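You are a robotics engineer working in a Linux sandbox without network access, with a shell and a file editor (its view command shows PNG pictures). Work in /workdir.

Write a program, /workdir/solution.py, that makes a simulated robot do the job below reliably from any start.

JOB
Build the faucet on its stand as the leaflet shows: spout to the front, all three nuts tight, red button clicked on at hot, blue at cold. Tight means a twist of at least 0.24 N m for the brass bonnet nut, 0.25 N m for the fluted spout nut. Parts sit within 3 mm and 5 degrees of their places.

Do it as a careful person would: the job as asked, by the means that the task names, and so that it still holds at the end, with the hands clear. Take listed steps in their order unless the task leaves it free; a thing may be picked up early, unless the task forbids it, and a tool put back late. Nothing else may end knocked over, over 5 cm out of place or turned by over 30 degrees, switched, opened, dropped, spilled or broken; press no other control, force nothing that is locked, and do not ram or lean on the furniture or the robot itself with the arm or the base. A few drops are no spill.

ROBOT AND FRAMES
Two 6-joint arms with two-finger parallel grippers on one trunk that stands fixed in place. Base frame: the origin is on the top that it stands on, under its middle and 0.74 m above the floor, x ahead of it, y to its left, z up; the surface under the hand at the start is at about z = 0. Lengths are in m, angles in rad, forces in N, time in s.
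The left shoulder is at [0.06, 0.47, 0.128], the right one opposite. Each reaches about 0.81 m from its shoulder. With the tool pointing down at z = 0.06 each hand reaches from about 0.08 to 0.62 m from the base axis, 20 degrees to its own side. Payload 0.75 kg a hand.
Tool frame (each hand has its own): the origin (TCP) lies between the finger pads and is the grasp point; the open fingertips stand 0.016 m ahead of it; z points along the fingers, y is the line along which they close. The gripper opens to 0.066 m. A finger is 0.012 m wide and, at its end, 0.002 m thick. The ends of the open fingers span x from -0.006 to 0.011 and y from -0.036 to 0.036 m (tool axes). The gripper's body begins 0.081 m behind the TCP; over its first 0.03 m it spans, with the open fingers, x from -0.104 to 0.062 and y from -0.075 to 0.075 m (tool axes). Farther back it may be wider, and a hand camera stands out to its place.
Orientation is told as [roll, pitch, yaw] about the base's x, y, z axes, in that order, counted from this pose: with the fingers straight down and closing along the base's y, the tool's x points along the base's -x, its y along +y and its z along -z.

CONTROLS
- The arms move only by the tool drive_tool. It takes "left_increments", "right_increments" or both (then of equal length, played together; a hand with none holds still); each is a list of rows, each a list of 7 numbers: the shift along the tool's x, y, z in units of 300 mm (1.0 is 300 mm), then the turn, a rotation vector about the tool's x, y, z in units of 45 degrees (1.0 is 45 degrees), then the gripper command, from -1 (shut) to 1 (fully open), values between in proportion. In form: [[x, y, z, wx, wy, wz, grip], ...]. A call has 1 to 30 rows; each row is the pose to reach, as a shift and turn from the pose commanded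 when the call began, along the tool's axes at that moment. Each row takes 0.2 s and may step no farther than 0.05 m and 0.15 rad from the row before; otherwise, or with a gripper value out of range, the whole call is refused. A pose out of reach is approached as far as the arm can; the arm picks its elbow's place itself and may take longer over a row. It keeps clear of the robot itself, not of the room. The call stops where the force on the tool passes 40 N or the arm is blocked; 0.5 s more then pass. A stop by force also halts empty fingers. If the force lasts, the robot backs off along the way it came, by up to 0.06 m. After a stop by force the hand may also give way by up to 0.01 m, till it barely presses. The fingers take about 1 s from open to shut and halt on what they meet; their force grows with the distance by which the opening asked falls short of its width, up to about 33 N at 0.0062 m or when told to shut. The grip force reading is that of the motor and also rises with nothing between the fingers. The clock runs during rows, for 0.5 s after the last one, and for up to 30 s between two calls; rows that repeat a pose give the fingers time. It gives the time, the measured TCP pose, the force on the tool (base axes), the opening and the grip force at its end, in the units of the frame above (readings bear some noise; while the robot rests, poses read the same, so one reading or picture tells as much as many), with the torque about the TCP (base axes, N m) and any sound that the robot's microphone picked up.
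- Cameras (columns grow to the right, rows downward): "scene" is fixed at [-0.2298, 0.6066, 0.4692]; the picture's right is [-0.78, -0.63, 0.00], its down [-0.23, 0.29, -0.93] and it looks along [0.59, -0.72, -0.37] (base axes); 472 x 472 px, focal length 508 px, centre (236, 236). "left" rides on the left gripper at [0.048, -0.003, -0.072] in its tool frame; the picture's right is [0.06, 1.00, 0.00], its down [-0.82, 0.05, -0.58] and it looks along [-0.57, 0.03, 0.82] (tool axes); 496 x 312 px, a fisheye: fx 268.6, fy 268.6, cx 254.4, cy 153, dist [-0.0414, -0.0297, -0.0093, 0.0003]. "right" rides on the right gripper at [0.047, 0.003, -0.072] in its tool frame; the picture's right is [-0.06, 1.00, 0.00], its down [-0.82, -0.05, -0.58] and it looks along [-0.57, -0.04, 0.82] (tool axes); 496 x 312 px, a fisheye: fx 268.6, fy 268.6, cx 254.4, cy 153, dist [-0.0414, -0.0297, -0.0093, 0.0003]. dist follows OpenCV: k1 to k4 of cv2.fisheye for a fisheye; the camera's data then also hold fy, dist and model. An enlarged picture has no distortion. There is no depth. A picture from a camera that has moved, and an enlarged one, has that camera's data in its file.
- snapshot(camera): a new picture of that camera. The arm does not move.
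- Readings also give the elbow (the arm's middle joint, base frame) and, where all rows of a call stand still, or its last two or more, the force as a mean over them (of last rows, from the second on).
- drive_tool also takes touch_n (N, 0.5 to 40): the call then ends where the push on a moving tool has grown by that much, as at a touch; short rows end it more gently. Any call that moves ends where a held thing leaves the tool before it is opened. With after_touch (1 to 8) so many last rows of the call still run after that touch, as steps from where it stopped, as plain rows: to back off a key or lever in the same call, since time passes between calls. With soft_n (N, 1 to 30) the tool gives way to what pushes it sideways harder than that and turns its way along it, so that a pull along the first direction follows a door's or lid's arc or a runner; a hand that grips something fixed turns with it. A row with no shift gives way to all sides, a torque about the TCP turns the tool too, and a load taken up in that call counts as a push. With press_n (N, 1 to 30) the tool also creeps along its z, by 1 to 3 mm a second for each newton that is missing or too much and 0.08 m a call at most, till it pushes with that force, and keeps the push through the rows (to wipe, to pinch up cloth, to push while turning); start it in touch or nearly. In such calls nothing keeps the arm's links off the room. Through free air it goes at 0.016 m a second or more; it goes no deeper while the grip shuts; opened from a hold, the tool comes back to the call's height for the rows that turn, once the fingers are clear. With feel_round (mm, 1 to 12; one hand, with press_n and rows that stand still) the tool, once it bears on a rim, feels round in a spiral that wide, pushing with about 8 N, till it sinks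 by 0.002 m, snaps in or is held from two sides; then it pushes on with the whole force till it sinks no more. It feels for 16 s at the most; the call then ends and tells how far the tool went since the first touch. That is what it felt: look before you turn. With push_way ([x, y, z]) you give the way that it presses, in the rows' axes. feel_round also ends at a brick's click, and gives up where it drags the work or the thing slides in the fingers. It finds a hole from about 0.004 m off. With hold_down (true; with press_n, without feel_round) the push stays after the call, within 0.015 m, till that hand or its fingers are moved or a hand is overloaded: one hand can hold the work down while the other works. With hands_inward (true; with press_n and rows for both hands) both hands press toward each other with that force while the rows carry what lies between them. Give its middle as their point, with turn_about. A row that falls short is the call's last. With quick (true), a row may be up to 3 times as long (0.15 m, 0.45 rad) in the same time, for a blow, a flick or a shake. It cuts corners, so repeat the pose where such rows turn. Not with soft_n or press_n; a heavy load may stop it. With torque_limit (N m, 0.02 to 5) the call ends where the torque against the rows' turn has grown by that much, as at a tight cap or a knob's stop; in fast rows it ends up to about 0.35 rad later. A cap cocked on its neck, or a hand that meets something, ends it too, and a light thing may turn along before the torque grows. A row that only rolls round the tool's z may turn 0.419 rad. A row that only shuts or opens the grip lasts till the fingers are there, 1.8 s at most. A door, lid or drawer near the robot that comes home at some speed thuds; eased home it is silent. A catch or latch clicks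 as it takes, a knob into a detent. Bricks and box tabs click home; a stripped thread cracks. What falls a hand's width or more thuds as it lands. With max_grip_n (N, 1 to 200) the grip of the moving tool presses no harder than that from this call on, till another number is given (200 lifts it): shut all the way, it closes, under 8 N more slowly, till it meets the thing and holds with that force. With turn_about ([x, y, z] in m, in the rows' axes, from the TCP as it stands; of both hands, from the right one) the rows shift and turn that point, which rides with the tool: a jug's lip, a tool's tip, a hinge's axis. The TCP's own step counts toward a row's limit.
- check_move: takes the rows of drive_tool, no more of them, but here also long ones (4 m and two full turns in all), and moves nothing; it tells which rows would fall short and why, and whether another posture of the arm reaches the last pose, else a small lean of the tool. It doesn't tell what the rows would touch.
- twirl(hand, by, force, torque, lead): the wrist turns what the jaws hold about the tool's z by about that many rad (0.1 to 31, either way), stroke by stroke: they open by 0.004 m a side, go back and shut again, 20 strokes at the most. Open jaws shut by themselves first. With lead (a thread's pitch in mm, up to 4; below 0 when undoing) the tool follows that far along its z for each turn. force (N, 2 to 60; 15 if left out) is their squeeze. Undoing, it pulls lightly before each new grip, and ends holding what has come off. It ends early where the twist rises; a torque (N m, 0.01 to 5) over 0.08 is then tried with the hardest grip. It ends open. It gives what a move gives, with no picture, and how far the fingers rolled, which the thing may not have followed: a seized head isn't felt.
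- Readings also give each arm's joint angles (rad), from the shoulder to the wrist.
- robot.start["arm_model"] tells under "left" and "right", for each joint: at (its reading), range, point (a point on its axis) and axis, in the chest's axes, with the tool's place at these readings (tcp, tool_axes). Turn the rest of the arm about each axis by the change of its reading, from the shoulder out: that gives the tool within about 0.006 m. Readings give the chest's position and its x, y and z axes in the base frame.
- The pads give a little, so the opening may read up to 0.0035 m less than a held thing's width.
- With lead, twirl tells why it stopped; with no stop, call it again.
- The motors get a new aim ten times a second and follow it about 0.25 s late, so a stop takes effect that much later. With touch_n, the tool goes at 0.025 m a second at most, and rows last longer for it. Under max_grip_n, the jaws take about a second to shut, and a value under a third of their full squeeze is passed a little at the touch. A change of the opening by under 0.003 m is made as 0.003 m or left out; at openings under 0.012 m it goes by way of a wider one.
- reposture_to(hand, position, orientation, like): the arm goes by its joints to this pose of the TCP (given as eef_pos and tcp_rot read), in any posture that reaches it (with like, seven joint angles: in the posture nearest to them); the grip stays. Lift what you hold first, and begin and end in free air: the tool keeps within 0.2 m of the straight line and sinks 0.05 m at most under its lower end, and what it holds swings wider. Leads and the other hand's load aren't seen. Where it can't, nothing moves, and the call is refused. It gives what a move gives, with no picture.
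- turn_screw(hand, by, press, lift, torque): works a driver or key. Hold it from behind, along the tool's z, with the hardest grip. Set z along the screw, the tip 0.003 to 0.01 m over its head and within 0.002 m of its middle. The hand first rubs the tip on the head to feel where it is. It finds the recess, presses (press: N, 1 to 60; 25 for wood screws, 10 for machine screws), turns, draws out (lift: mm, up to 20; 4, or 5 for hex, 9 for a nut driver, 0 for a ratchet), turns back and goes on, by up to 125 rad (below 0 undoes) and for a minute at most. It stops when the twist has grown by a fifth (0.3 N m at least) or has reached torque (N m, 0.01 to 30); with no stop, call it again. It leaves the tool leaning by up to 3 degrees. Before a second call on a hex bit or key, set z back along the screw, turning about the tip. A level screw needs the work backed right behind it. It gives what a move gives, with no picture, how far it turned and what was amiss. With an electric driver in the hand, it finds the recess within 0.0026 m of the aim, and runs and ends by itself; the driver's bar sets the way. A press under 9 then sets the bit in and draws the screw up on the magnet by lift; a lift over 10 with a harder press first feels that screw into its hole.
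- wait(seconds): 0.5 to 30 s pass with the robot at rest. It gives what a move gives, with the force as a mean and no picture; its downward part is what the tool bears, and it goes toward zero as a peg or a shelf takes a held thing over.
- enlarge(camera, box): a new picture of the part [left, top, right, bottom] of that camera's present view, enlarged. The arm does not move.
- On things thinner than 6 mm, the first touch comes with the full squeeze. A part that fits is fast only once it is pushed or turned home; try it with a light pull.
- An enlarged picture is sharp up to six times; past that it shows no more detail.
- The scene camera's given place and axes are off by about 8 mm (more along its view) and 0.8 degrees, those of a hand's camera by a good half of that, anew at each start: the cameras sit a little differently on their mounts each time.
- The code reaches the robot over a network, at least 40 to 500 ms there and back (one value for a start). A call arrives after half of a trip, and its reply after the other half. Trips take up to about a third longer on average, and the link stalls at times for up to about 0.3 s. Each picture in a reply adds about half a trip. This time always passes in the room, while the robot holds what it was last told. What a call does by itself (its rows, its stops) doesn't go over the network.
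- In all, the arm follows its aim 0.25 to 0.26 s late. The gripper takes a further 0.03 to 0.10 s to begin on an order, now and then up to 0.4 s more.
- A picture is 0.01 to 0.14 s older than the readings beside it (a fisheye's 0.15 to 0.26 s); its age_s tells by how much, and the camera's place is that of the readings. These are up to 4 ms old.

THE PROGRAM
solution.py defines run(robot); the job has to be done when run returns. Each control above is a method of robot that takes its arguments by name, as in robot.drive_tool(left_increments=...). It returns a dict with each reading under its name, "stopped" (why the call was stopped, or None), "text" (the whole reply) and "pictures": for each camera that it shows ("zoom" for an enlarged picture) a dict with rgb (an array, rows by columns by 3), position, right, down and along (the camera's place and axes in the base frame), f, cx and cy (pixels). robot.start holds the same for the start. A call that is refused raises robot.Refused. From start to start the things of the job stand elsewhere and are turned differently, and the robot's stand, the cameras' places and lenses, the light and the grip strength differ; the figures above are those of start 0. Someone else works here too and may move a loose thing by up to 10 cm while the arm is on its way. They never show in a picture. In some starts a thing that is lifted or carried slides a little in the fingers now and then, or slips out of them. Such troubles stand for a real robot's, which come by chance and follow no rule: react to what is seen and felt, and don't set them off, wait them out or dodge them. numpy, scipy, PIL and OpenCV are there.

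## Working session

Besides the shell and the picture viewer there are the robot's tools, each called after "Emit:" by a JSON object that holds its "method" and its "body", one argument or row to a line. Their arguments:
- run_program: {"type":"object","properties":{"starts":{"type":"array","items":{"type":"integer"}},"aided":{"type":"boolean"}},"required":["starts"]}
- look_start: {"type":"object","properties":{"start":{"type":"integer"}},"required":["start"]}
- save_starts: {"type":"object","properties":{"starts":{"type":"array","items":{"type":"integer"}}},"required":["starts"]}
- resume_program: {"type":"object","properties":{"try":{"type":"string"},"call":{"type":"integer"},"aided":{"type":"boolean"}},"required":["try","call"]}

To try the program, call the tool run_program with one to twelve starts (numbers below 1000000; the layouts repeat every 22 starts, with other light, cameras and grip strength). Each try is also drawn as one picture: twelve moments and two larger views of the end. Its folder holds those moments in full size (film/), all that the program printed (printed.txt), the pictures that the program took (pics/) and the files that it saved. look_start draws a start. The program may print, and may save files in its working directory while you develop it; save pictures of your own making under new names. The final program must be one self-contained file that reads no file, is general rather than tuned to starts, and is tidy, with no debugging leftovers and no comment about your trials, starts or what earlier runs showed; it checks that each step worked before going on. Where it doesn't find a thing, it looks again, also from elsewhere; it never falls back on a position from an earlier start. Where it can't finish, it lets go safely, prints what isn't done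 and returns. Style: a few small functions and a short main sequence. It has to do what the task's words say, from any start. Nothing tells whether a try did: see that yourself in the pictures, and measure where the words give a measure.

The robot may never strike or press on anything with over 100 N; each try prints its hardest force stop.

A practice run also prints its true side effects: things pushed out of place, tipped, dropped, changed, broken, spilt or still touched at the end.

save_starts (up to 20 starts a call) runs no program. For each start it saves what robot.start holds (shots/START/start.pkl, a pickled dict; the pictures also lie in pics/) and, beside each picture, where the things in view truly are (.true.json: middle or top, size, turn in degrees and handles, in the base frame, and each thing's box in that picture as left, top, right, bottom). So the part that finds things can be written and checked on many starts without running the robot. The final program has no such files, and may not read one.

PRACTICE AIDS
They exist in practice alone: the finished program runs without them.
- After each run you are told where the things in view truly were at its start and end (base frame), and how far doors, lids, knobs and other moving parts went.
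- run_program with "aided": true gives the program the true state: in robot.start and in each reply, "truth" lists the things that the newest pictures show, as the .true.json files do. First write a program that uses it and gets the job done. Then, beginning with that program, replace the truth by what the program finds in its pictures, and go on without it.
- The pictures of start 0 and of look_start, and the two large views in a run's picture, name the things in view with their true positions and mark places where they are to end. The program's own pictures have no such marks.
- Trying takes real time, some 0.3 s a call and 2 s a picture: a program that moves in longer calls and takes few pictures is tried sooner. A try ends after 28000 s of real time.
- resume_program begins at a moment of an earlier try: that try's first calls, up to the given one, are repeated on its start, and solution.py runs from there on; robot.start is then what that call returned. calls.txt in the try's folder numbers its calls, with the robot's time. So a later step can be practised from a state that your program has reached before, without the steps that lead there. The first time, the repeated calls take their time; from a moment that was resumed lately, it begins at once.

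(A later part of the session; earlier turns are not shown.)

```bash
cd /workdir && cat src/g_skills.py src/h_steps.py
```

```text
# ---------------------------------------------------------------- taking and laying down

SLIDES = np.vstack([lattice(MM, 0.5 * MM, BACK, LEFT) - depth * MM * UP for depth in range(3, 13)])


def sight(hand, part, shifts, swing):
    """A part's pose and how clearly it shows (1 is clear), from a close look; it may be shifted, and its far end swung round.

    If that suits clearly better, a held part has slid down in the fingers.
    """
    shape, held = part.kind.shape, part is hand.load
    place = hand.tool @ part.place if held else part.place
    view = hand.close_up(placed(place, shape.cloud))
    turns = np.zeros((1, 3)) if shape.round and tilt(place) < 1 else lattice(swing / shape.size, MM / shape.size, UP)
    found, clarity = match(view, shape, place, shifts, turns)
    if part.kind is seal_ring:
        found, share = match_ring(view, found)
        found, clarity = found if share > 0.42 else place, share / 0.7 * seal_ring.clarity
    elif held:
        lower, then = match(view, shape, place, SLIDES, turns)
        if then > 1.1 * clarity: log('   other? %.2f -> %.2f' % (clarity, then), mm(gap(place, lower)))  #D
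        if then > 1.25 * max(clarity, 0.7 * part.kind.clarity):
            found, clarity = lower, then
    tag = ('held ' if hand.load else 'pre ' if shifts[:, 0].any() else 'set ') + part.kind.name  #D
    log('  ', tag, keep_fit(view, tag, shape, found, guess=place), brief(found), 'moved', mm(gap(place, found))[[0, 1, 2, 5]], 'c %.2f' % clarity, truth(hand.robot, tag, found), 'slide', (hand.errors[18:20] / MM).round(1))  #D
    return found, clarity / part.kind.clarity


def see_load(hand, tipping=0.6):
    """Looks how the part sits in the fingers; tells whether it shows there, and has tipped by less than so much."""
    place, clarity = sight(hand, hand.load, lattice(3 * MM, 0.5 * MM, BACK, LEFT), 6 * MM)
    step, hand.load.place = gap(hand.tool @ hand.load.place, place), invert(hand.tool) @ place
    return clarity > 0.7 and step[2] > -4 * MM and np.hypot(*step[3:5]) < tipping


def in_fingers(hand, look=False):
    """Whether the load is still held: a firm grip tells by its width, a light one only by sight."""
    if hand.grip.shut:
        return see_load(hand)
    if look and hand.holding():
        see_load(hand)
    return hand.holding()


def check_grip(hand, look=False):
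    if not in_fingers(hand, look):
        raise Trouble(f'the {hand.load.kind.name} is not in the fingers')


def take_hold(hand, part, grip, hold):
    """Brings the open fingers down round a part and grips it; beside a thin part they first feel for the floor."""
    tool = part.place @ hold
    hand.settle(tool, (0.5 if grip.shut else 1.5) * MM)
    if part.cloud()[:, 2].max() < FLOOR[cells(part.place[:3, 3])] + 7 * MM:
        hand.inch(tool, 4)
        hand.follow([hand.angles], 0)
    log('   reach', mm(gap(tool, hand.tool)), hand.force)  #D
    if hand.above(tool) > 2.5 * MM:
        raise Trouble(f'something keeps the fingers from the {part.kind.name}')
    hand.jaws(grip.shut * MM)
    log('   shut', mm(gap(tool, hand.tool))[:3], 'w %.1f' % (hand.width / MM), 'f', hand.reply[hand.side + '_grasp_force'])  #D
    hand.grip, hand.load = grip, Part(part.kind, invert(hand.tool) @ part.place)
    hand.load.place[1, 3] = invert(hold)[1, 3]
    if not grip.shut:
        check_grip(hand)


def ease_off(hand):
    """Draws a lightly held ring off its peg, along its own axis so that it does not bind; tells whether it comes along."""
    way = np.r_[(hand.tool @ hand.load.place)[:3, 2], 0, 0, 0]
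    hand.inch(nudged(hand.tool, 4 * MM * way), 24, way=-1, clear=-np.inf)
    if not see_load(hand, 0.12):
        return False
    hand.move(nudged(hand.tool, 12 * MM * way), pace=2 * MM, press=0)
    return True


def pick_up(bench, carry):
    """Looks at a part closely, grips and raises it. Tells whether it has it, or else has to plan for it anew."""
    hand, part, grip = carry.hand, carry.part, carry.grip
    hand.opening, hand.load, planned = OPEN, None, part.place @ carry.hold
    above = min(part.cloud()[:, 2].max() - planned[2, 3] + 30 * MM, 55 * MM)
    bench.travel(hand, raised(planned, above))
    hand.locate()
    part.place, clarity = sight(hand, part, lattice(6 * MM, 0.5 * MM, BACK, LEFT), 6 * MM)
    tool = part.place @ carry.hold
    if clarity < 0.6 and grip is not RING_BY_WALL:
        raise Trouble(f'the {part.kind.name} is not where it was')
    if np.hypot(*gap(planned, tool)[3:5]) > 0.2:
        return False
    hand.jaws(grip.approach * MM)
    hand.settle(raised(tool, above - 8 * MM), 1.2 * MM)
    take_hold(hand, part, grip, carry.hold)
    if grip.shut and not ease_off(hand):
        let_go(hand)
        hand.mishaps.append(tool)
        return False
    hand.rise((25 if grip.shut else 40) * MM)
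    check_grip(hand)
    bench.loose.remove(part)
    return True


def let_go(hand):
    """Opens the fingers and draws them up clear of the part; returns that."""
    part, hand.load = Part(hand.load.kind, hand.tool @ hand.load.place), None
    hand.follow([hand.angles], 0)
    hand.jaws(hand.grip.release * MM)
    hand.rise(max(part.cloud()[:, 2].max() + 22 * MM - hand.tool[2, 3], 20 * MM))
    return part


def lay_down(bench, hand, goal):
    tool = goal @ invert(hand.load.place)
    bench.travel(hand, raised(tool, 12 * MM))
    check_grip(hand)
    hand.inch(tool, 4, clear=2 * MM)
    part = let_go(hand)
    log('   laid', brief(part.place))  #D
    part.place = pose([*part.place[:2, 3], goal[2, 3]], goal[:3, :3])
    bench.loose.append(part)
    return part


def open_hand(hand):
    if hand.load:
        let_go(hand)
    else:
        hand.jaws(min(hand.width + 8 * MM, OPEN))
        hand.rise(30 * MM)


def place_for_load(bench, hand):
    """The handiest free place for what the hand holds, or None."""
    part, hold = Part(hand.load.kind, hand.tool @ hand.load.place), invert(hand.load.place)
    rooms, least, best = bench.rooms(part), np.inf, None
    for cost, goal in free_places(bench, part, part.place):
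        if cost < least:
            cost += effort(hand, raised(goal @ hold, 4 * MM), 30 * MM, hand.grip.release * MM, rooms)
        if cost < least:
            least, best = cost, goal
    return best


def free_hand(bench):
    """After a mishap: lays down what the hand still holds and returns it, else opens the hand and draws it up."""
    hand = bench.busy
    if hand is None:
        return None
    if hand.load and in_fingers(hand) and (goal := place_for_load(bench, hand)) is not None:
        place = hand.tool @ hand.load.place
        hand.rise(np.clip(bench.top(place) + 5 * MM - place[2, 3], 5 * MM, 90 * MM))
        return lay_down(bench, hand, goal)
    open_hand(hand)
    return None


# ---------------------------------------------------------------- fitting by touch

TIGHT = 0.45  # N m at the wrist's motor: what the nuts need, the joint's friction and a margin
SEARCH = np.c_[np.r_[np.zeros((2, 3)), circle(1.4 * MM, 0)[[0, 3, 1, 4, 2, 5]]], np.zeros((8, 3))]


def find_way_on(hand, aim, rim):
    """Sets the held part on the mouth of its post, at the height rim above aim, and hops about until it goes in.

    Gives the aim that fits.
    """
    for hop, shift in enumerate(SEARCH):
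        target = nudged(aim, shift)
        if hop:
            hand.rise(4 * MM, pace=2 * MM)
            hand.settle(raised(target, rim + 5 * MM), 0.6 * MM)
        depth = min(2 * MM, rim)
        hand.inch(raised(target, rim - depth), 4, clear=depth + MM)
        if hand.above(aim) < rim - 1.8 * MM:
            return target
    raise Trouble(f'the {hand.load.kind.name} does not find its way on')


def wiggle(hand, aim, radius):
    """Presses lightly and feels round in a circle, with a slight twist."""
    centre = raised(aim, hand.above(aim) - MM)
    steps = [size * radius * np.array([np.cos(angle), np.sin(angle), 0, 0, 0, 10 * np.sin(2 * angle)])
             for angle, size in zip(np.arange(12) * np.pi / 4, [0.5, *[1] * 9, 0.5, 0])]
    if not hand.follow(hand.path([nudged(centre, step) for step in steps], 1), 5, hand.downward()):
        hand.check_stop()
    log('   wiggle %.1f' % (radius / MM), mm(gap(aim, hand.tool))[:3])  #D


def lower(hand, aim, push, slack):
    """Brings the held part down its post until the hand is at aim or within slack of it; held up, it feels for the way."""
    hand.inch(aim, 4)
    level, tries = hand.above(aim), 0
    while hand.above(aim) > (1.5 * MM if tries < 2 else slack):
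        if tries == 4:
            raise Trouble(f'the {hand.load.kind.name} does not go on')
        tries += 1
        wiggle(hand, aim, (0.2 + tries) * MM)
        hand.inch(aim, push)
        if hand.above(aim) < level - 4 * MM:
            level, tries = hand.above(aim), 1


def press_on(bench, part, push, below, spin):
    """Presses on a part's face until it gives no more; tells how far it stands above its place, down to so far below."""
    spins = [spin + half + more for half in (0, 180) for more in (0, 15, -15, 30, -30)]
    hand, hold = come_over(bench, part, replace(part.kind.face, spins=spins))
    aim = part.place @ hold
    hand.inch(raised(aim, -below), push)
    if hand.above(aim) > 2 * MM and push > 4:
        wiggle(hand, aim, 1.2 * MM)
        hand.inch(raised(aim, -below), push)
    proud = hand.above(aim)
    hand.follow([hand.angles], 0)
    hand.opening = part.kind.face.release * MM
    hand.rise(15 * MM)
    log('   proud %.1f' % (proud / MM))  #D
    return proud


def screw_stroke(hand, rows):
    """Turns the held nut clockwise by two thirds of a turn, pressing lightly; tells whether it got tight on the way."""
    clockwise = -np.sign(hand.true_forward(hand.angles)[1][5, 5]) * np.eye(6)[5]
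    order = hand.angles + hand.lead(hand.angles, hand.downward(), 2) * (clockwise == 0)
    for stretch in np.linspace(0, 240 * DEGREE, rows + 1)[1:].reshape(-1, 30):
        if not hand.send([order + clockwise * angle for angle in stretch], torque_limit=0.12):
            break
    else:
        log('   stroke', brieft(hand.tool), 'w %.1f Mz %.2f' % (hand.width / MM, hand.twist), hand.force)  #D
        return False
    order[5] = hand.angles[5]
    for _ in range(12):
        order = order + clockwise * 3 * DEGREE
        if not hand.send([order] * 2):
            raise Trouble('a nut jams')
        log('    creep', brieft(hand.tool), 'lag %.2f Mz %.2f w %.1f' % ((order - hand.angles) @ clockwise * STIFFNESS[5], hand.twist, hand.width / MM))  #D
        if hand.twist > TIGHT:
            return True
    return False


def tighten(bench, part, seat, brisk=0):
    """Screws a nut down to the height seat, stroke by stroke; the first so many may be brisk."""
    hand, grip = bench.nearest_hand(part.place), part.kind.grip
    first = bearing(hand.arm(part.place)) + 135 * DEGREE
    position, flat = [*part.place[:2, 3], seat + grip.tool(0, 0)[2, 3] + 3 * MM], bearing(part.place[:, 0])
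    hand.opening = grip.release * MM
    for stroke in range(12):
        tool = pose(position, pointing(first + wrapped(flat - first, 60 * DEGREE)))
        if stroke == 0:
            bench.travel(hand, raised(tool, 45 * MM))
            hand.locate()
            hand.settle(raised(tool, 35 * MM), 1.5 * MM)
        else:
            hand.follow([np.r_[hand.angles[:5], hand.angles_for(tool)[5]]], 0, quick=True)
        hand.move(tool, pace=5 * MM)
        hand.jaws(0)
        if not -3 < hand.width / MM - grip.width < 7:
            raise Trouble(f'the fingers missed the {part.kind.name}')
        tight, flat = screw_stroke(hand, 30 if stroke < brisk else 60), bearing(-hand.tool[:, 0])
        hand.follow([hand.angles], 0)
        hand.jaws(grip.release * MM)
        part.place = upright(*position[:2], seat if tight else part.place[2, 3], flat)
        if tight:
            return hand.rise(20 * MM)
    raise Trouble(f'the {part.kind.name} does not get tight')


def skew(bench, part, yaws):
    """Looks how a part is turned on its post; tells how far that is from the nearest of the yaws."""
    hand, middle, size = bench.nearest_hand(part.place), part.cloud().mean(0), part.kind.shape.size
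    for side in (0, 0.6, -0.6):
        hand.opening = OPEN
        over = upright(*middle[:2], 0.19 + size / 5, bearing(hand.arm(part.place)) + side)
        bench.travel(hand, over @ pose([-0.03, 0, 0], pointing(0)))
        hand.locate()
        place, clarity = sight(hand, part, lattice(MM, 0.5 * MM, UP), min(0.8 * size, 50 * MM))
        if clarity > 0.8:
            part.place = upright(*part.place[:3, 3], bearing(place[:, 0]))
            return min((wrapped(bearing(place[:, 0]) - yaw * DEGREE) for yaw in yaws), key=abs)
    raise Trouble(f'the {part.kind.name} does not show on its post')


def swing(bench, part, angle):
    """Turns a part on its post."""
    hand, hold = come_over(bench, part, part.kind.lever)
    take_hold(hand, part, part.kind.lever, hold)
    aim = goal = part.place @ upright(0, 0, 0, angle) @ invert(hand.load.place)
    for _ in range(4):
        hand.move(aim, pace=2 * MM, press=0)
        aim = nudged(aim, 0.8 * gap(hand.tool, goal) * [1, 1, 0, 0, 0, 1])
        log('    swing', mm(gap(goal, hand.tool)), hand.force)  #D
    part.place = upright(*part.place[:3, 3], bearing(let_go(hand).place[:, 0]))


# ---------------------------------------------------------------- the leaflet's steps

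@dataclass(frozen=True)
class Step:
    """A part goes on the post at y. Heights are those of its foot (mm): it meets the post at rim, is carried down to stop
    or within slack of it, and pushed (N) to its seat, where it may click. A nut is then screwed down by its thread.
    A part that a nut will drag round is set ahead of its yaw."""
    kind: Kind
    y: float
    rim: float
    stop: float
    slack: float
    seat: float
    push: float = 4
    thread: float = 0
    clicks: bool = False
    yaws: tuple = tuple(range(0, 360, 15))
    ahead: float = 0

    def place(self, height, yaw=0):
        return upright(0, self.y, height * MM, yaw * DEGREE)


STEPS = (Step(deck_plate, MIDDLE, 118, 42.5, 8, 42.5, yaws=(0, 180)),
         *(Step(cartridge, y, 76, 58, 6, 52, push=32) for y in (COLD, HOT)),
         *(Step(gasket, y, 123.3, 86, 15, 78.6, push=32) for y in (HOT, COLD)),
         *(Step(bonnet_nut, y, 104, 70, 8, 70, thread=7) for y in (COLD, HOT)),
         Step(diverter, MIDDLE, 118.5, 97, 8, 92),
         Step(seal_ring, MIDDLE, 119, 117.5, 4, 56),
         Step(spout, MIDDLE, 118.5, 60, 8, 60, yaws=(180,), ahead=8),
         Step(seal_ring, MIDDLE, 119, 117.5, 4, 102),
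         Step(spout_nut, MIDDLE, 119, 112.3, 4, 112.3, thread=6.3),
         *(Step(dome, y, 89.5, 56, 8, 56) for y in (COLD, HOT)),
         *(Step(handle, y, 121.5, 94, 8, 94, push=12, yaws=(0, 90, 180, 270)) for y in (HOT, COLD)),
         Step(red_button, HOT, 122, 115.3, 3.5, 114, push=32, clicks=True),
         Step(blue_button, COLD, 122, 115.3, 3.5, 114, push=32, clicks=True))
MAY_TURN = {spout_nut: spout, handle: handle, blue_button: handle}


def headroom(bench, step):
    """How far above its stop a part has to come in over the post."""
    return bench.top(step.place(0)) + (9 - step.stop) * MM


def grip_for(part, attempt):
    if part.kind is seal_ring:
        on_peg = part.cloud()[:, 2].min() > FLOOR[cells(part.place[:3, 3])] + 4 * MM
        return RING_ON_PEG[attempt] if on_peg else RING_BY_WALL
    return part.kind.flip if part.kind.flip and tilt(part.place) > 1 else part.kind.grip


def fetch(bench, step):
    """Takes up a part for the step, by way of a free place where it lies askew or where one grip or one hand will not do."""
    kind, seat, relaid = step.kind, step.place(step.seat), False
    if not bench.lying_about(kind):
        survey(bench, kind)
    part = min(bench.lying_about(kind), key=lambda part: (tilt(part.place) > 0.25, np.linalg.norm(gap(part.place, seat)[:2])))
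    goals = [(0, step.place(step.stop, yaw + step.ahead)) for yaw in step.yaws]
    for attempt in range(8):
        askew, grip = kind not in (spout, seal_ring) and part.askew(), grip_for(part, attempt)
        carry = None if askew else plan(bench, part, grip, goals, headroom(bench, step), np.inf if relaid else GRAZING)
        if carry and pick_up(bench, carry):
            return carry
        if not carry:
            places = free_places(bench, part, seat) if askew or not relaid else []
            relay = plan(bench, part, kind.carry or grip, places, 30 * MM)
            if not relay:
                raise Trouble(f'the {kind.name} cannot be reached')
            if pick_up(bench, relay):
                part, relaid = lay_down(bench, relay.hand, relay.goal), True
    raise Trouble(f'the {kind.name} does not come along')


def set_on(hand, goal, step, above):
    """Sets the part that the hand holds over its post on that post; returns it as it was let go."""
    hand.locate()
    check_grip(hand, look=True)
    aim = goal @ invert(hand.load.place)
    aim = nudged(aim, OFFSET)  #D
    hand.settle(raised(aim, above), 0.6 * MM)
    if hand.grip is RING_BY_WALL:
        hand.inch(raised(aim, 3 * MM), 4, clear=0)
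    else:
        lower(hand, find_way_on(hand, aim, (step.rim - step.stop) * MM), step.push, step.slack * MM)
    return let_go(hand)


def put_on(bench, carry, step):
    hand, above, bench.near_post = carry.hand, headroom(bench, step), True
    bench.travel(hand, raised(carry.goal, above) @ invert(hand.load.place))
    return set_on(hand, carry.goal, step, above - 3 * MM)


def hanging_ring(bench, step):
    """Looks at the top of the post from two sides; gives the ring that has caught there, or None."""
    top = step.place(step.rim)
    hand = bench.nearest_hand(top)
    for side in (-1.3, 1.3):
        hand.opening = OPEN
        bench.travel(hand, pose(top[:3, 3] + 45 * MM * UP, pointing(bearing(hand.arm(top)) + side)))
        hand.locate()
        view = hand.close_up(placed(top, RING.cloud), 14 * MM)
        place = match_hanging_ring(view)
        log('   hang?', keep_fit(view, 'hang', RING, top if place is None else place), place is not None and brief(place), truth(hand.robot, 'x seal ring', top if place is None else place))  #D
        if place is not None:
            return Part(seal_ring, place)
    return None


def level_ring(bench, step):
    """For as long as a ring hangs cocked on its post: takes it by its sides, levels it round the diverter and sets it on anew."""
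    for _ in range(6):
        ring = hanging_ring(bench, step)
        if ring is None:
            return
        carry = plan(bench, ring, RING_ON_POST, [(0, step.place(step.stop))], 10 * MM)
        if carry is None:
            break
        hand, above = carry.hand, 4.5 * MM
        hover(bench, hand, ring, carry.grip, carry.hold)
        take_hold(hand, ring, carry.grip, carry.hold)
        try:
            hand.settle(raised(carry.goal, above) @ invert(hand.load.place), MM)
            set_on(hand, carry.goal, step, above)
        except Trouble:
            log('  LEVELLING FAILED', traceback.format_exc()[-100:])  #D
            open_hand(hand)
    raise Trouble('the seal ring hangs on the top of its post')


def sits(bench, part, step, snaps):
    """Presses a part home; tells whether it is on its post at all.

    One that clicks is pressed until more than so many snaps were heard.
    """
    for spin in (0, 90, 45, 135):
        if step.kind is seal_ring:
            level_ring(bench, step)
        clicked = step.clicks and bench.snaps > snaps
        proud = press_on(bench, part, 4 if clicked else step.push, step.thread * MM, spin) / MM
        if proud < -1.9 - step.thread:
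            return False
        if proud < 2 and (not step.clicks or bench.snaps > snaps or spin == 135):
            return True
    raise Trouble(f'the {part.kind.name} does not go home')


def mount(bench, part, step):
    """Fetches a part and brings it to its seat."""
    snaps = bench.snaps
    left = put_on(bench, fetch(bench, step), step).place
    part.place = step.place(step.seat, bearing(left[:, 0]) / DEGREE)
    if (step.stop > step.seat or abs(left[2, 3] - part.place[2, 3]) > 1.5 * MM) and not sits(bench, part, step, snaps):
        raise Trouble(f'the {part.kind.name} is not on its post')


def do_step(bench, step):
    """Fits one part; after a mishap it frees the hand, finds out where the part has got to, and goes on from there."""
    part, snaps, bench.near_post = Part(step.kind, step.place(step.seat, step.yaws[0])), bench.snaps, False
    for hand in bench.hands:
        hand.mishaps.clear()
    for attempt in range(9):
        try:
            if attempt:
                bench.near_post &= free_hand(bench) is None
                bench.loose = [other for other in bench.loose if other.kind is not step.kind]
            afresh = not (bench.near_post and sits(bench, part, step, snaps))
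            if afresh:
                mount(bench, part, step)
            if step.thread:
                tighten(bench, part, (step.seat - step.thread) * MM, brisk=4 * afresh)
            bench.fitted.append(part)
            return
        except Trouble as trouble:
            print(f'{trouble}; trying again')
            log('  TROUBLE', trouble)  #D
            bench.busy.mishaps.append(bench.busy.tool)
    raise Trouble(f'the {step.kind.name} could not be fitted')


def set_straight(bench, part, step):
    """Turns a fitted part until it shows in line with the stand. A spout that is turned the way in which its nut comes undone
    is taken a little farther, and the nut is tightened again."""
    for _ in range(7):
        try:
            angle = skew(bench, part, step.yaws)
            if abs(angle) < min(2.8 * DEGREE, 3.5 * MM / part.kind.shape.size):
                return
            undoing = part.kind is spout and angle < 0
            swing(bench, part, undoing * 3 * DEGREE - angle)
            if undoing:
                tighten(bench, bench.fitted[-1], bench.fitted[-1].place[2, 3])
        except Trouble as trouble:
            print(f'{trouble}; trying again')
            log('  TROUBLE', trouble)  #D
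            open_hand(bench.busy)
    raise Trouble(f'the {part.kind.name} cannot be set straight')


def assemble(bench):
    find_stand(bench)
    calibrate(bench)
    for step in STEPS:
        checkpoint(bench, step)  #D
        do_step(bench, step)
        for part, earlier in zip(bench.fitted, STEPS):
            if part.kind is MAY_TURN.get(step.kind):
                set_straight(bench, part, earlier)


def run(robot):
    robot = Spy(robot)  #D
    bench = Bench(robot)
    try:
        assemble(bench)
        print('The faucet is built.')
    except (Trouble, robot.Refused) as trouble:
        print(f'Stopped: {trouble}. Not fitted:', ', '.join(step.kind.name for step in STEPS[len(bench.fitted):]) or 'nothing')
        with suppress(Trouble, robot.Refused):
            free_hand(bench)
    with suppress(Trouble, robot.Refused):
        bench.park()
```

View /workdir/runs/066_start125/film.png

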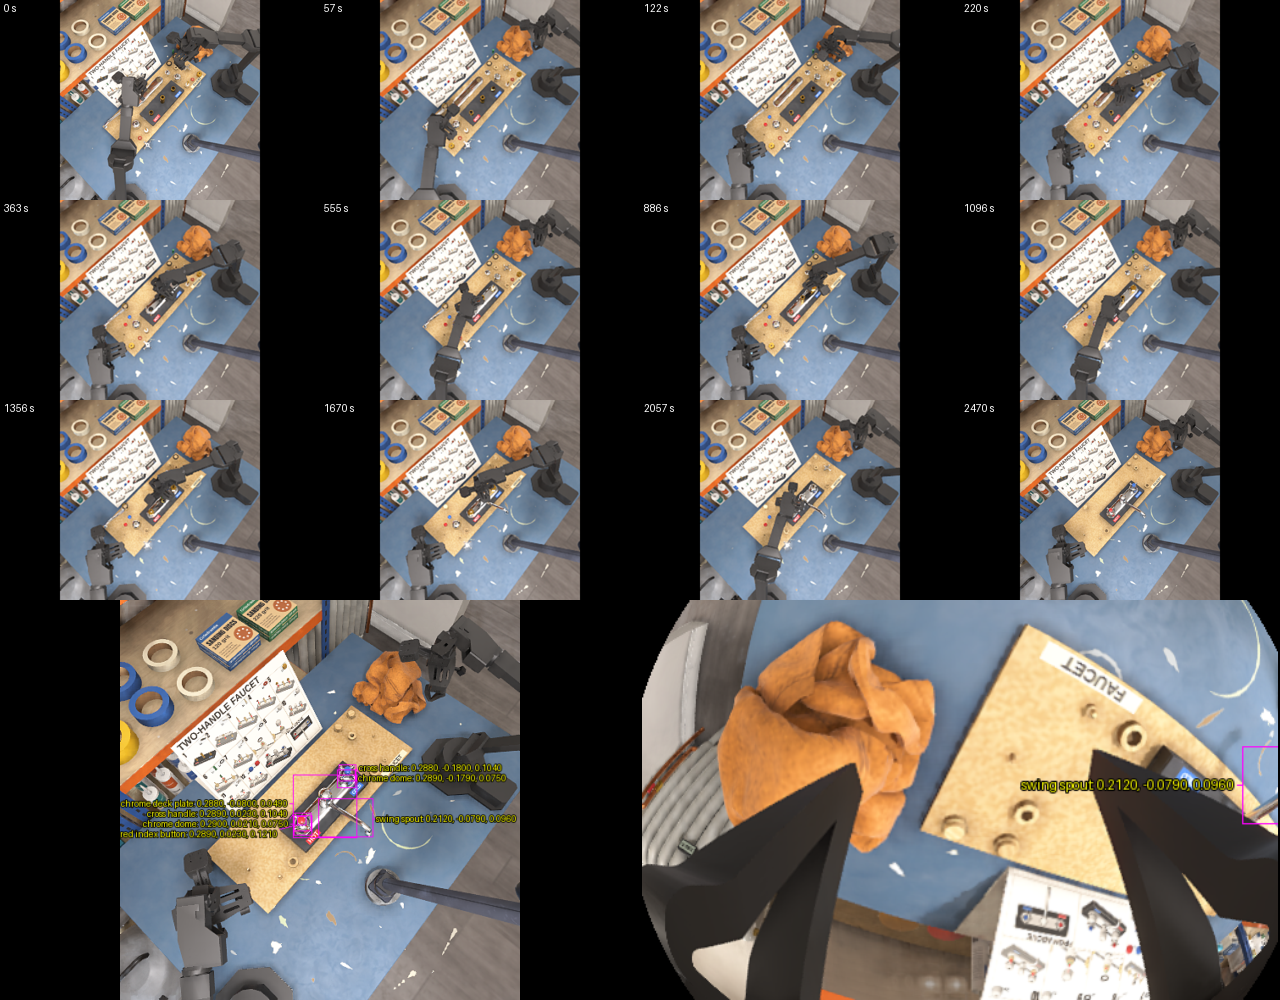

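```bash
cd /workdir && for d in runs/066_start1*; do echo "== $d"; awk '/^== STEP/{s=$3} /creep/{last[s]=$0} /snap/{sn[s]++} /crack|thud/{print "SOUND",s,substr($0,1,150)} END{for(k in last) {n=split(last[k],a," "); print "  step",k,a[n-5],a[n-4],a[n-3],a[n-2],a[n-1],a[n]}; for(k in sn) print "  snaps step",k,sn[k]}' $d/dev.log | tr '\n' ';'; echo; done
```

```text
== runs/066_start114
  step 5 lag 0.95 Mz 0.75 w 31.2;  step 6 lag 0.98 Mz 0.58 w 31.2;  step 11 lag 0.69 Mz 0.47 w 37.1;  snaps step 16 1;  snaps step 17 1;
== runs/066_start115
  step 5 lag 1.02 Mz 0.54 w 31.0;  step 6 lag 0.74 Mz 0.54 w 31.4;  step 11 lag 0.79 Mz 0.50 w 37.1;  snaps step 16 1;  snaps step 17 1;
== runs/066_start116
  step 5 lag 0.83 Mz 0.60 w 31.0;  step 6 lag 1.00 Mz 0.60 w 31.0;  step 11 lag 0.90 Mz 0.65 w 37.2;  snaps step 16 1;  snaps step 17 1;
== runs/066_start117
  step 5 lag 0.82 Mz 0.51 w 31.3;  step 6 lag 0.92 Mz 0.49 w 31.3;  step 11 lag 0.50 Mz 0.47 w 37.3;  snaps step 16 1;  snaps step 17 1;
== runs/066_start118
  step 5 lag 0.44 Mz 0.46 w 31.0;  step 6 lag 0.68 Mz 0.52 w 31.1;  step 11 lag 0.96 Mz 0.52 w 37.3;  snaps step 16 1;  snaps step 17 1;
== runs/066_start119
  step 5 lag 0.68 Mz 0.49 w 31.1;  step 6 lag 0.71 Mz 0.48 w 31.1;  step 11 lag 0.76 Mz 0.47 w 37.3;  snaps step 16 1;  snaps step 17 1;
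== runs/066_start120
  step 5 lag 0.94 Mz 0.47 w 31.0;  step 6 lag 0.80 Mz 0.54 w 31.0;  step 11 lag 0.73 Mz 0.48 w 37.3;  snaps step 16 1;  snaps step 17 1;
== runs/066_start121
  step 5 lag 0.98 Mz 0.56 w 31.0;  step 6 lag 0.83 Mz 0.50 w 31.2;  step 11 lag 1.01 Mz 0.52 w 37.1;  snaps step 16 1;  snaps step 17 1;
== runs/066_start122
  step 5 lag 0.61 Mz 0.48 w 31.3;  step 6 lag 0.84 Mz 0.54 w 31.3;  step 11 lag 0.82 Mz 0.52 w 37.1;  snaps step 16 1;  snaps step 17 1;
== runs/066_start123
  step 5 lag 0.93 Mz 0.59 w 31.2;  step 6 lag 0.62 Mz 0.58 w 33.0;  step 11 lag 1.04 Mz 0.63 w 37.4;  snaps step 16 1;  snaps step 17 1;
== runs/066_start124
  step 5 lag 1.06 Mz 0.66 w 31.1;  step 6 lag 0.61 Mz 0.53 w 31.1;  step 11 lag 0.91 Mz 0.47 w 37.3;  snaps step 16 1;  snaps step 17 1;
== runs/066_start125
  step 5 lag 0.93 Mz 0.68 w 31.0;  step 6 lag 0.63 Mz 0.52 w 31.0;  step 11 lag 0.71 Mz 0.66 w 37.4;  snaps step 16 1;  snaps step 17 1;
```

```bash
cd /workdir && ./st 066_start115 12 60 220; ./st 066_start115 13 90 220
```

```text
== STEP 12 dome y=-102 call 1059 t=1708 02:19:54 cpu 68 rss 246
 plan dome right 2.9 (23.0 -219.6 38.0 h-60 l0) -> (1.3 -100.3 82.0 h45 l0)
 pre dome k064 (22.3 -218.1 12.0 y-0 t0.0) moved [0.3 -0.1 0. -0. ] c 0.38 slide [0.3 0.1]
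 settle 0.6/0.0
 settle 0.4/1.1 0.7/-1.2
 reach [-0.5 0.5 -1.2 -0. 0.1 -0. ] [-3.3 0.2 2.4]
 shut [-0.6 0.4 -1.6] w 49.0 f 28.4
 #1072 drive_tool: stopped in row 29 (right hand): the held thing left the tool
 TROUBLE the right hand was stopped: stopped in row 29 (right hand): the held thing left the tool
 restate [0.4 0.4 0.2 0.1 -0.2 0. ] [4.4 3.9 4.2] True
 settle 0.6/3.3 0.5/-2.5
 sink 4 26.6/4 23.7/4 .. 4.9/4 1.9/5 -1.6/4 -4.7/4 [0.3 -0.3]
 proud -4.7
 fallen? dome v 0.42 c 0.30 (37.9 -249.4 36.2 y98 t89.2)
 plan dome left 7.1 (19.6 219.1 38.0 h-30 l0) -> (-133.1 105.0 26.0 h-0 l0)
 pre dome k079 (16.9 219.5 12.0 y-0 t0.0) moved [-1.1 -0.5 0. -0. ] c 0.44 slide [1. 0.]
 settle 0.5/-1.5
 settle 0.5/-0.2
 reach [0.3 -0.4 -0.2 -0. -0.1 0.1] [1.6 -1.7 4. ]
 shut [0.3 -0.6 -0.6] w 48.6 f 27.8
 sink 4 10.5/13~1.3 10.2/14~1.3 [-0.9 -0.9]
 laid (-135.9 103.9 10.2 y29 t0.3)
 plan dome right 0.0 (-135.4 105.8 26.0 h75 l0) -> (1.3 -100.3 82.0 h45 l0)
 pre dome k080 (-136.4 105.4 0.0 y30 t0.0) moved [-0.5 1.4 0. -0. ] c 0.40 slide [1. 0.2]
 settle 2.0/-2.4 0.4/1.2 1.0/-0.5
 settle 1.4/1.2 0.3/-0.6
 reach [-0.2 0.2 -0.6 0. 0.1 -0. ] [-1.1 -2.3 2.4]
 shut [-0.1 0.2 -0.3] w 48.6 f 27.6
 held dome k081 (-0.1 -101.8 127.8 y0 t0.4) moved [0.1 0. 0. 0. ] c 0.48 slide [0.3 0. ]
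 settle 1.4/1.2 1.3/0.8 1.2/-0.9 0.3/0.2
 sink 4 36.5/4~1.5 34.7/4~0.8 .. 7.5/4~0.2 2.3/4~0.7 -2.0/4~0.6 -4.4/5~0.8 [-0.6 0.5]
 sink 4 26.0/4 20.1/4 .. 3.6/4 2.4/4 -0.1/13 -0.3/13 [-0.3 0.5]
== STEP 13 dome y=102 call 1192 t=1938 02:24:29 cpu 83 rss 252
 fallen? dome v 0.42 c 0.31 (37.3 -235.6 42.8 y147 t153.2)
 plan dome right 49.6 (26.6 -229.3 39.1 h150 l15) -> (-133.4 173.8 35.7 h80 l48)
 pre dome k096 (36.0 -236.1 42.8 y146 t153.2) moved [-1.3 -0.5 0. -1.1] c 0.17 slide [0.7 0.5]
 TROUBLE the dome is not where it was
 fallen? dome v 0.42 c 0.31 (36.9 -235.9 43.3 y148 t153.2)
 plan dome right 50.2 (20.7 -230.3 35.5 h156 l47) -> (-132.5 119.3 38.3 h80 l18)
 pre dome k111 (36.5 -235.6 43.3 y130 t153.2) moved [-0.4 0.4 -0. -17.7] c 0.12 slide [0.5 0.2]
 TROUBLE the dome is not where it was
 fallen? dome v 0.42 c 0.30 (35.9 -228.2 18.8 y-87 t20.0)
 fallen? dome v 0.50 c 0.30 (37.1 -236.6 44.3 y151 t162.0)
 fallen? dome v 0.17 c 0.31 (164.4 157.6 45.4 y166 t136.2)
 plan dome right 54.2 (30.1 -232.7 40.3 h-29 l23) -> (-158.7 105.0 32.7 h180 l49)
 pre dome k140 (37.4 -236.9 44.3 y153 t162.0) moved [0.3 -0.3 0. 2.2] c 0.09 slide [0.5 -0.2]
 TROUBLE the dome is not where it was
 fallen? dome v 0.42 c 0.30 (37.0 -235.6 44.6 y148 t154.8)
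 plan dome right 52.0 (24.4 -229.2 39.4 h-29 l45) -> (-175.0 138.7 36.9 h-20 l20)
 pre dome k155 (38.9 -235.8 44.6 y138 t154.8) moved [1.9 -0.2 -0. -10.2] c -0.00 slide [0.6 0.5]
 TROUBLE the dome is not where it was
 fallen? dome v 0.42 c 0.31 (37.0 -235.8 42.7 y146 t152.3)
 plan dome right 50.4 (31.7 -228.2 40.0 h122 l13) -> (-133.9 171.3 33.6 h80 l62)
 pre dome k170 (37.4 -235.2 42.7 y157 t152.3) moved [0.5 0.6 0. 11.1] c 0.13 slide [0.2 0.6]
 TROUBLE the dome is not where it was
 fallen? dome v 0.42 c 0.30 (37.8 -248.9 35.7 y99 t89.4)
 plan dome right 35.9 (34.3 -231.8 47.9 h99 l3) -> (-131.9 107.3 38.3 h80 l1)
 pre dome k185 (38.5 -246.4 35.7 y98 t89.4) moved [0.7 2.4 0. -1.1] c 0.28 slide [0.2 0.5]
 settle 0.7/1.1 0.5/0.4
 settle 0.4/-0.1
 reach [-0. 0.4 -0.1 -0. 0.3 0.1] [1.1 0.8 6.1]
 shut [-0.6 -0. -1.5] w 48.0 f 28.2
 sink 4 4.9/4~1.3 0.7/3~0.4 -2.8/8~1.0 [-0.8 -0.5]
 laid (-135.8 89.4 23.6 y80 t90.1)
 plan dome left 18.1 (-131.5 114.0 35.1 h-100 l52) -> (-150.0 186.2 24.9 h-90 l38)
 pre dome k186 (-135.3 89.9 26.3 y80 t90.0) moved [0.6 0.4 -0. 0.1] c 0.39 slide [0.6 0.1]
 settle 0.3/-0.9
 settle 0.1/0.9 1.5/-1.1 0.7/-0.8
 reach [0.7 0.3 -0.8 0.2 -0.3 -0.2] [-3.7 4.2 -1.1]
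 shut [1.6 -0.1 0.6] w 48.3 f 27.7
 sink 4 7.8/2~1.9 4.5/2~1.3 2.4/7~1.0 2.3/10~1.0 2.1/18~1.0 [-1. -0.]
 laid (-151.0 195.1 2.2 y91 t0.3)
 plan dome left 3.7 (-151.4 195.6 27.2 h-60 l12) -> (-0.3 102.2 83.2 h-60 l12)
 pre dome k187 (-148.8 197.4 0.0 y90 t0.0) moved [2.3 2.3 0. -0. ] c 0.43 slide [1.2 0.2]
 settle 1.5/1.1 0.8/-0.8
 settle 1.0/1.0 0.5/-0.3
 reach [-0.5 -0. -0.3 0. 0. -0. ] [-2.8 7. 2.1]
 shut [-0.2 -0.9 -0.4] w 47.4 f 27.4
 held dome k188 (4.2 103.8 132.6 y90 t0.2) moved [0.2 -0.4 0. -0. ] c 0.43 slide [0.9 0.3]
 settle 1.0/2.1 0.5/-0.0
 sink 4 32.7/4~0.4 27.4/3~1.2 .. 8.6/4~0.5 5.7/4~0.7 1.4/6~0.4 -4.2/4~0.3 [0.3 -0. ]
 sink 4 20.0/4 12.5/4 6.6/5 -0.1/6 -0.2/16 -0.3/13 [0.3 -0.6]
```

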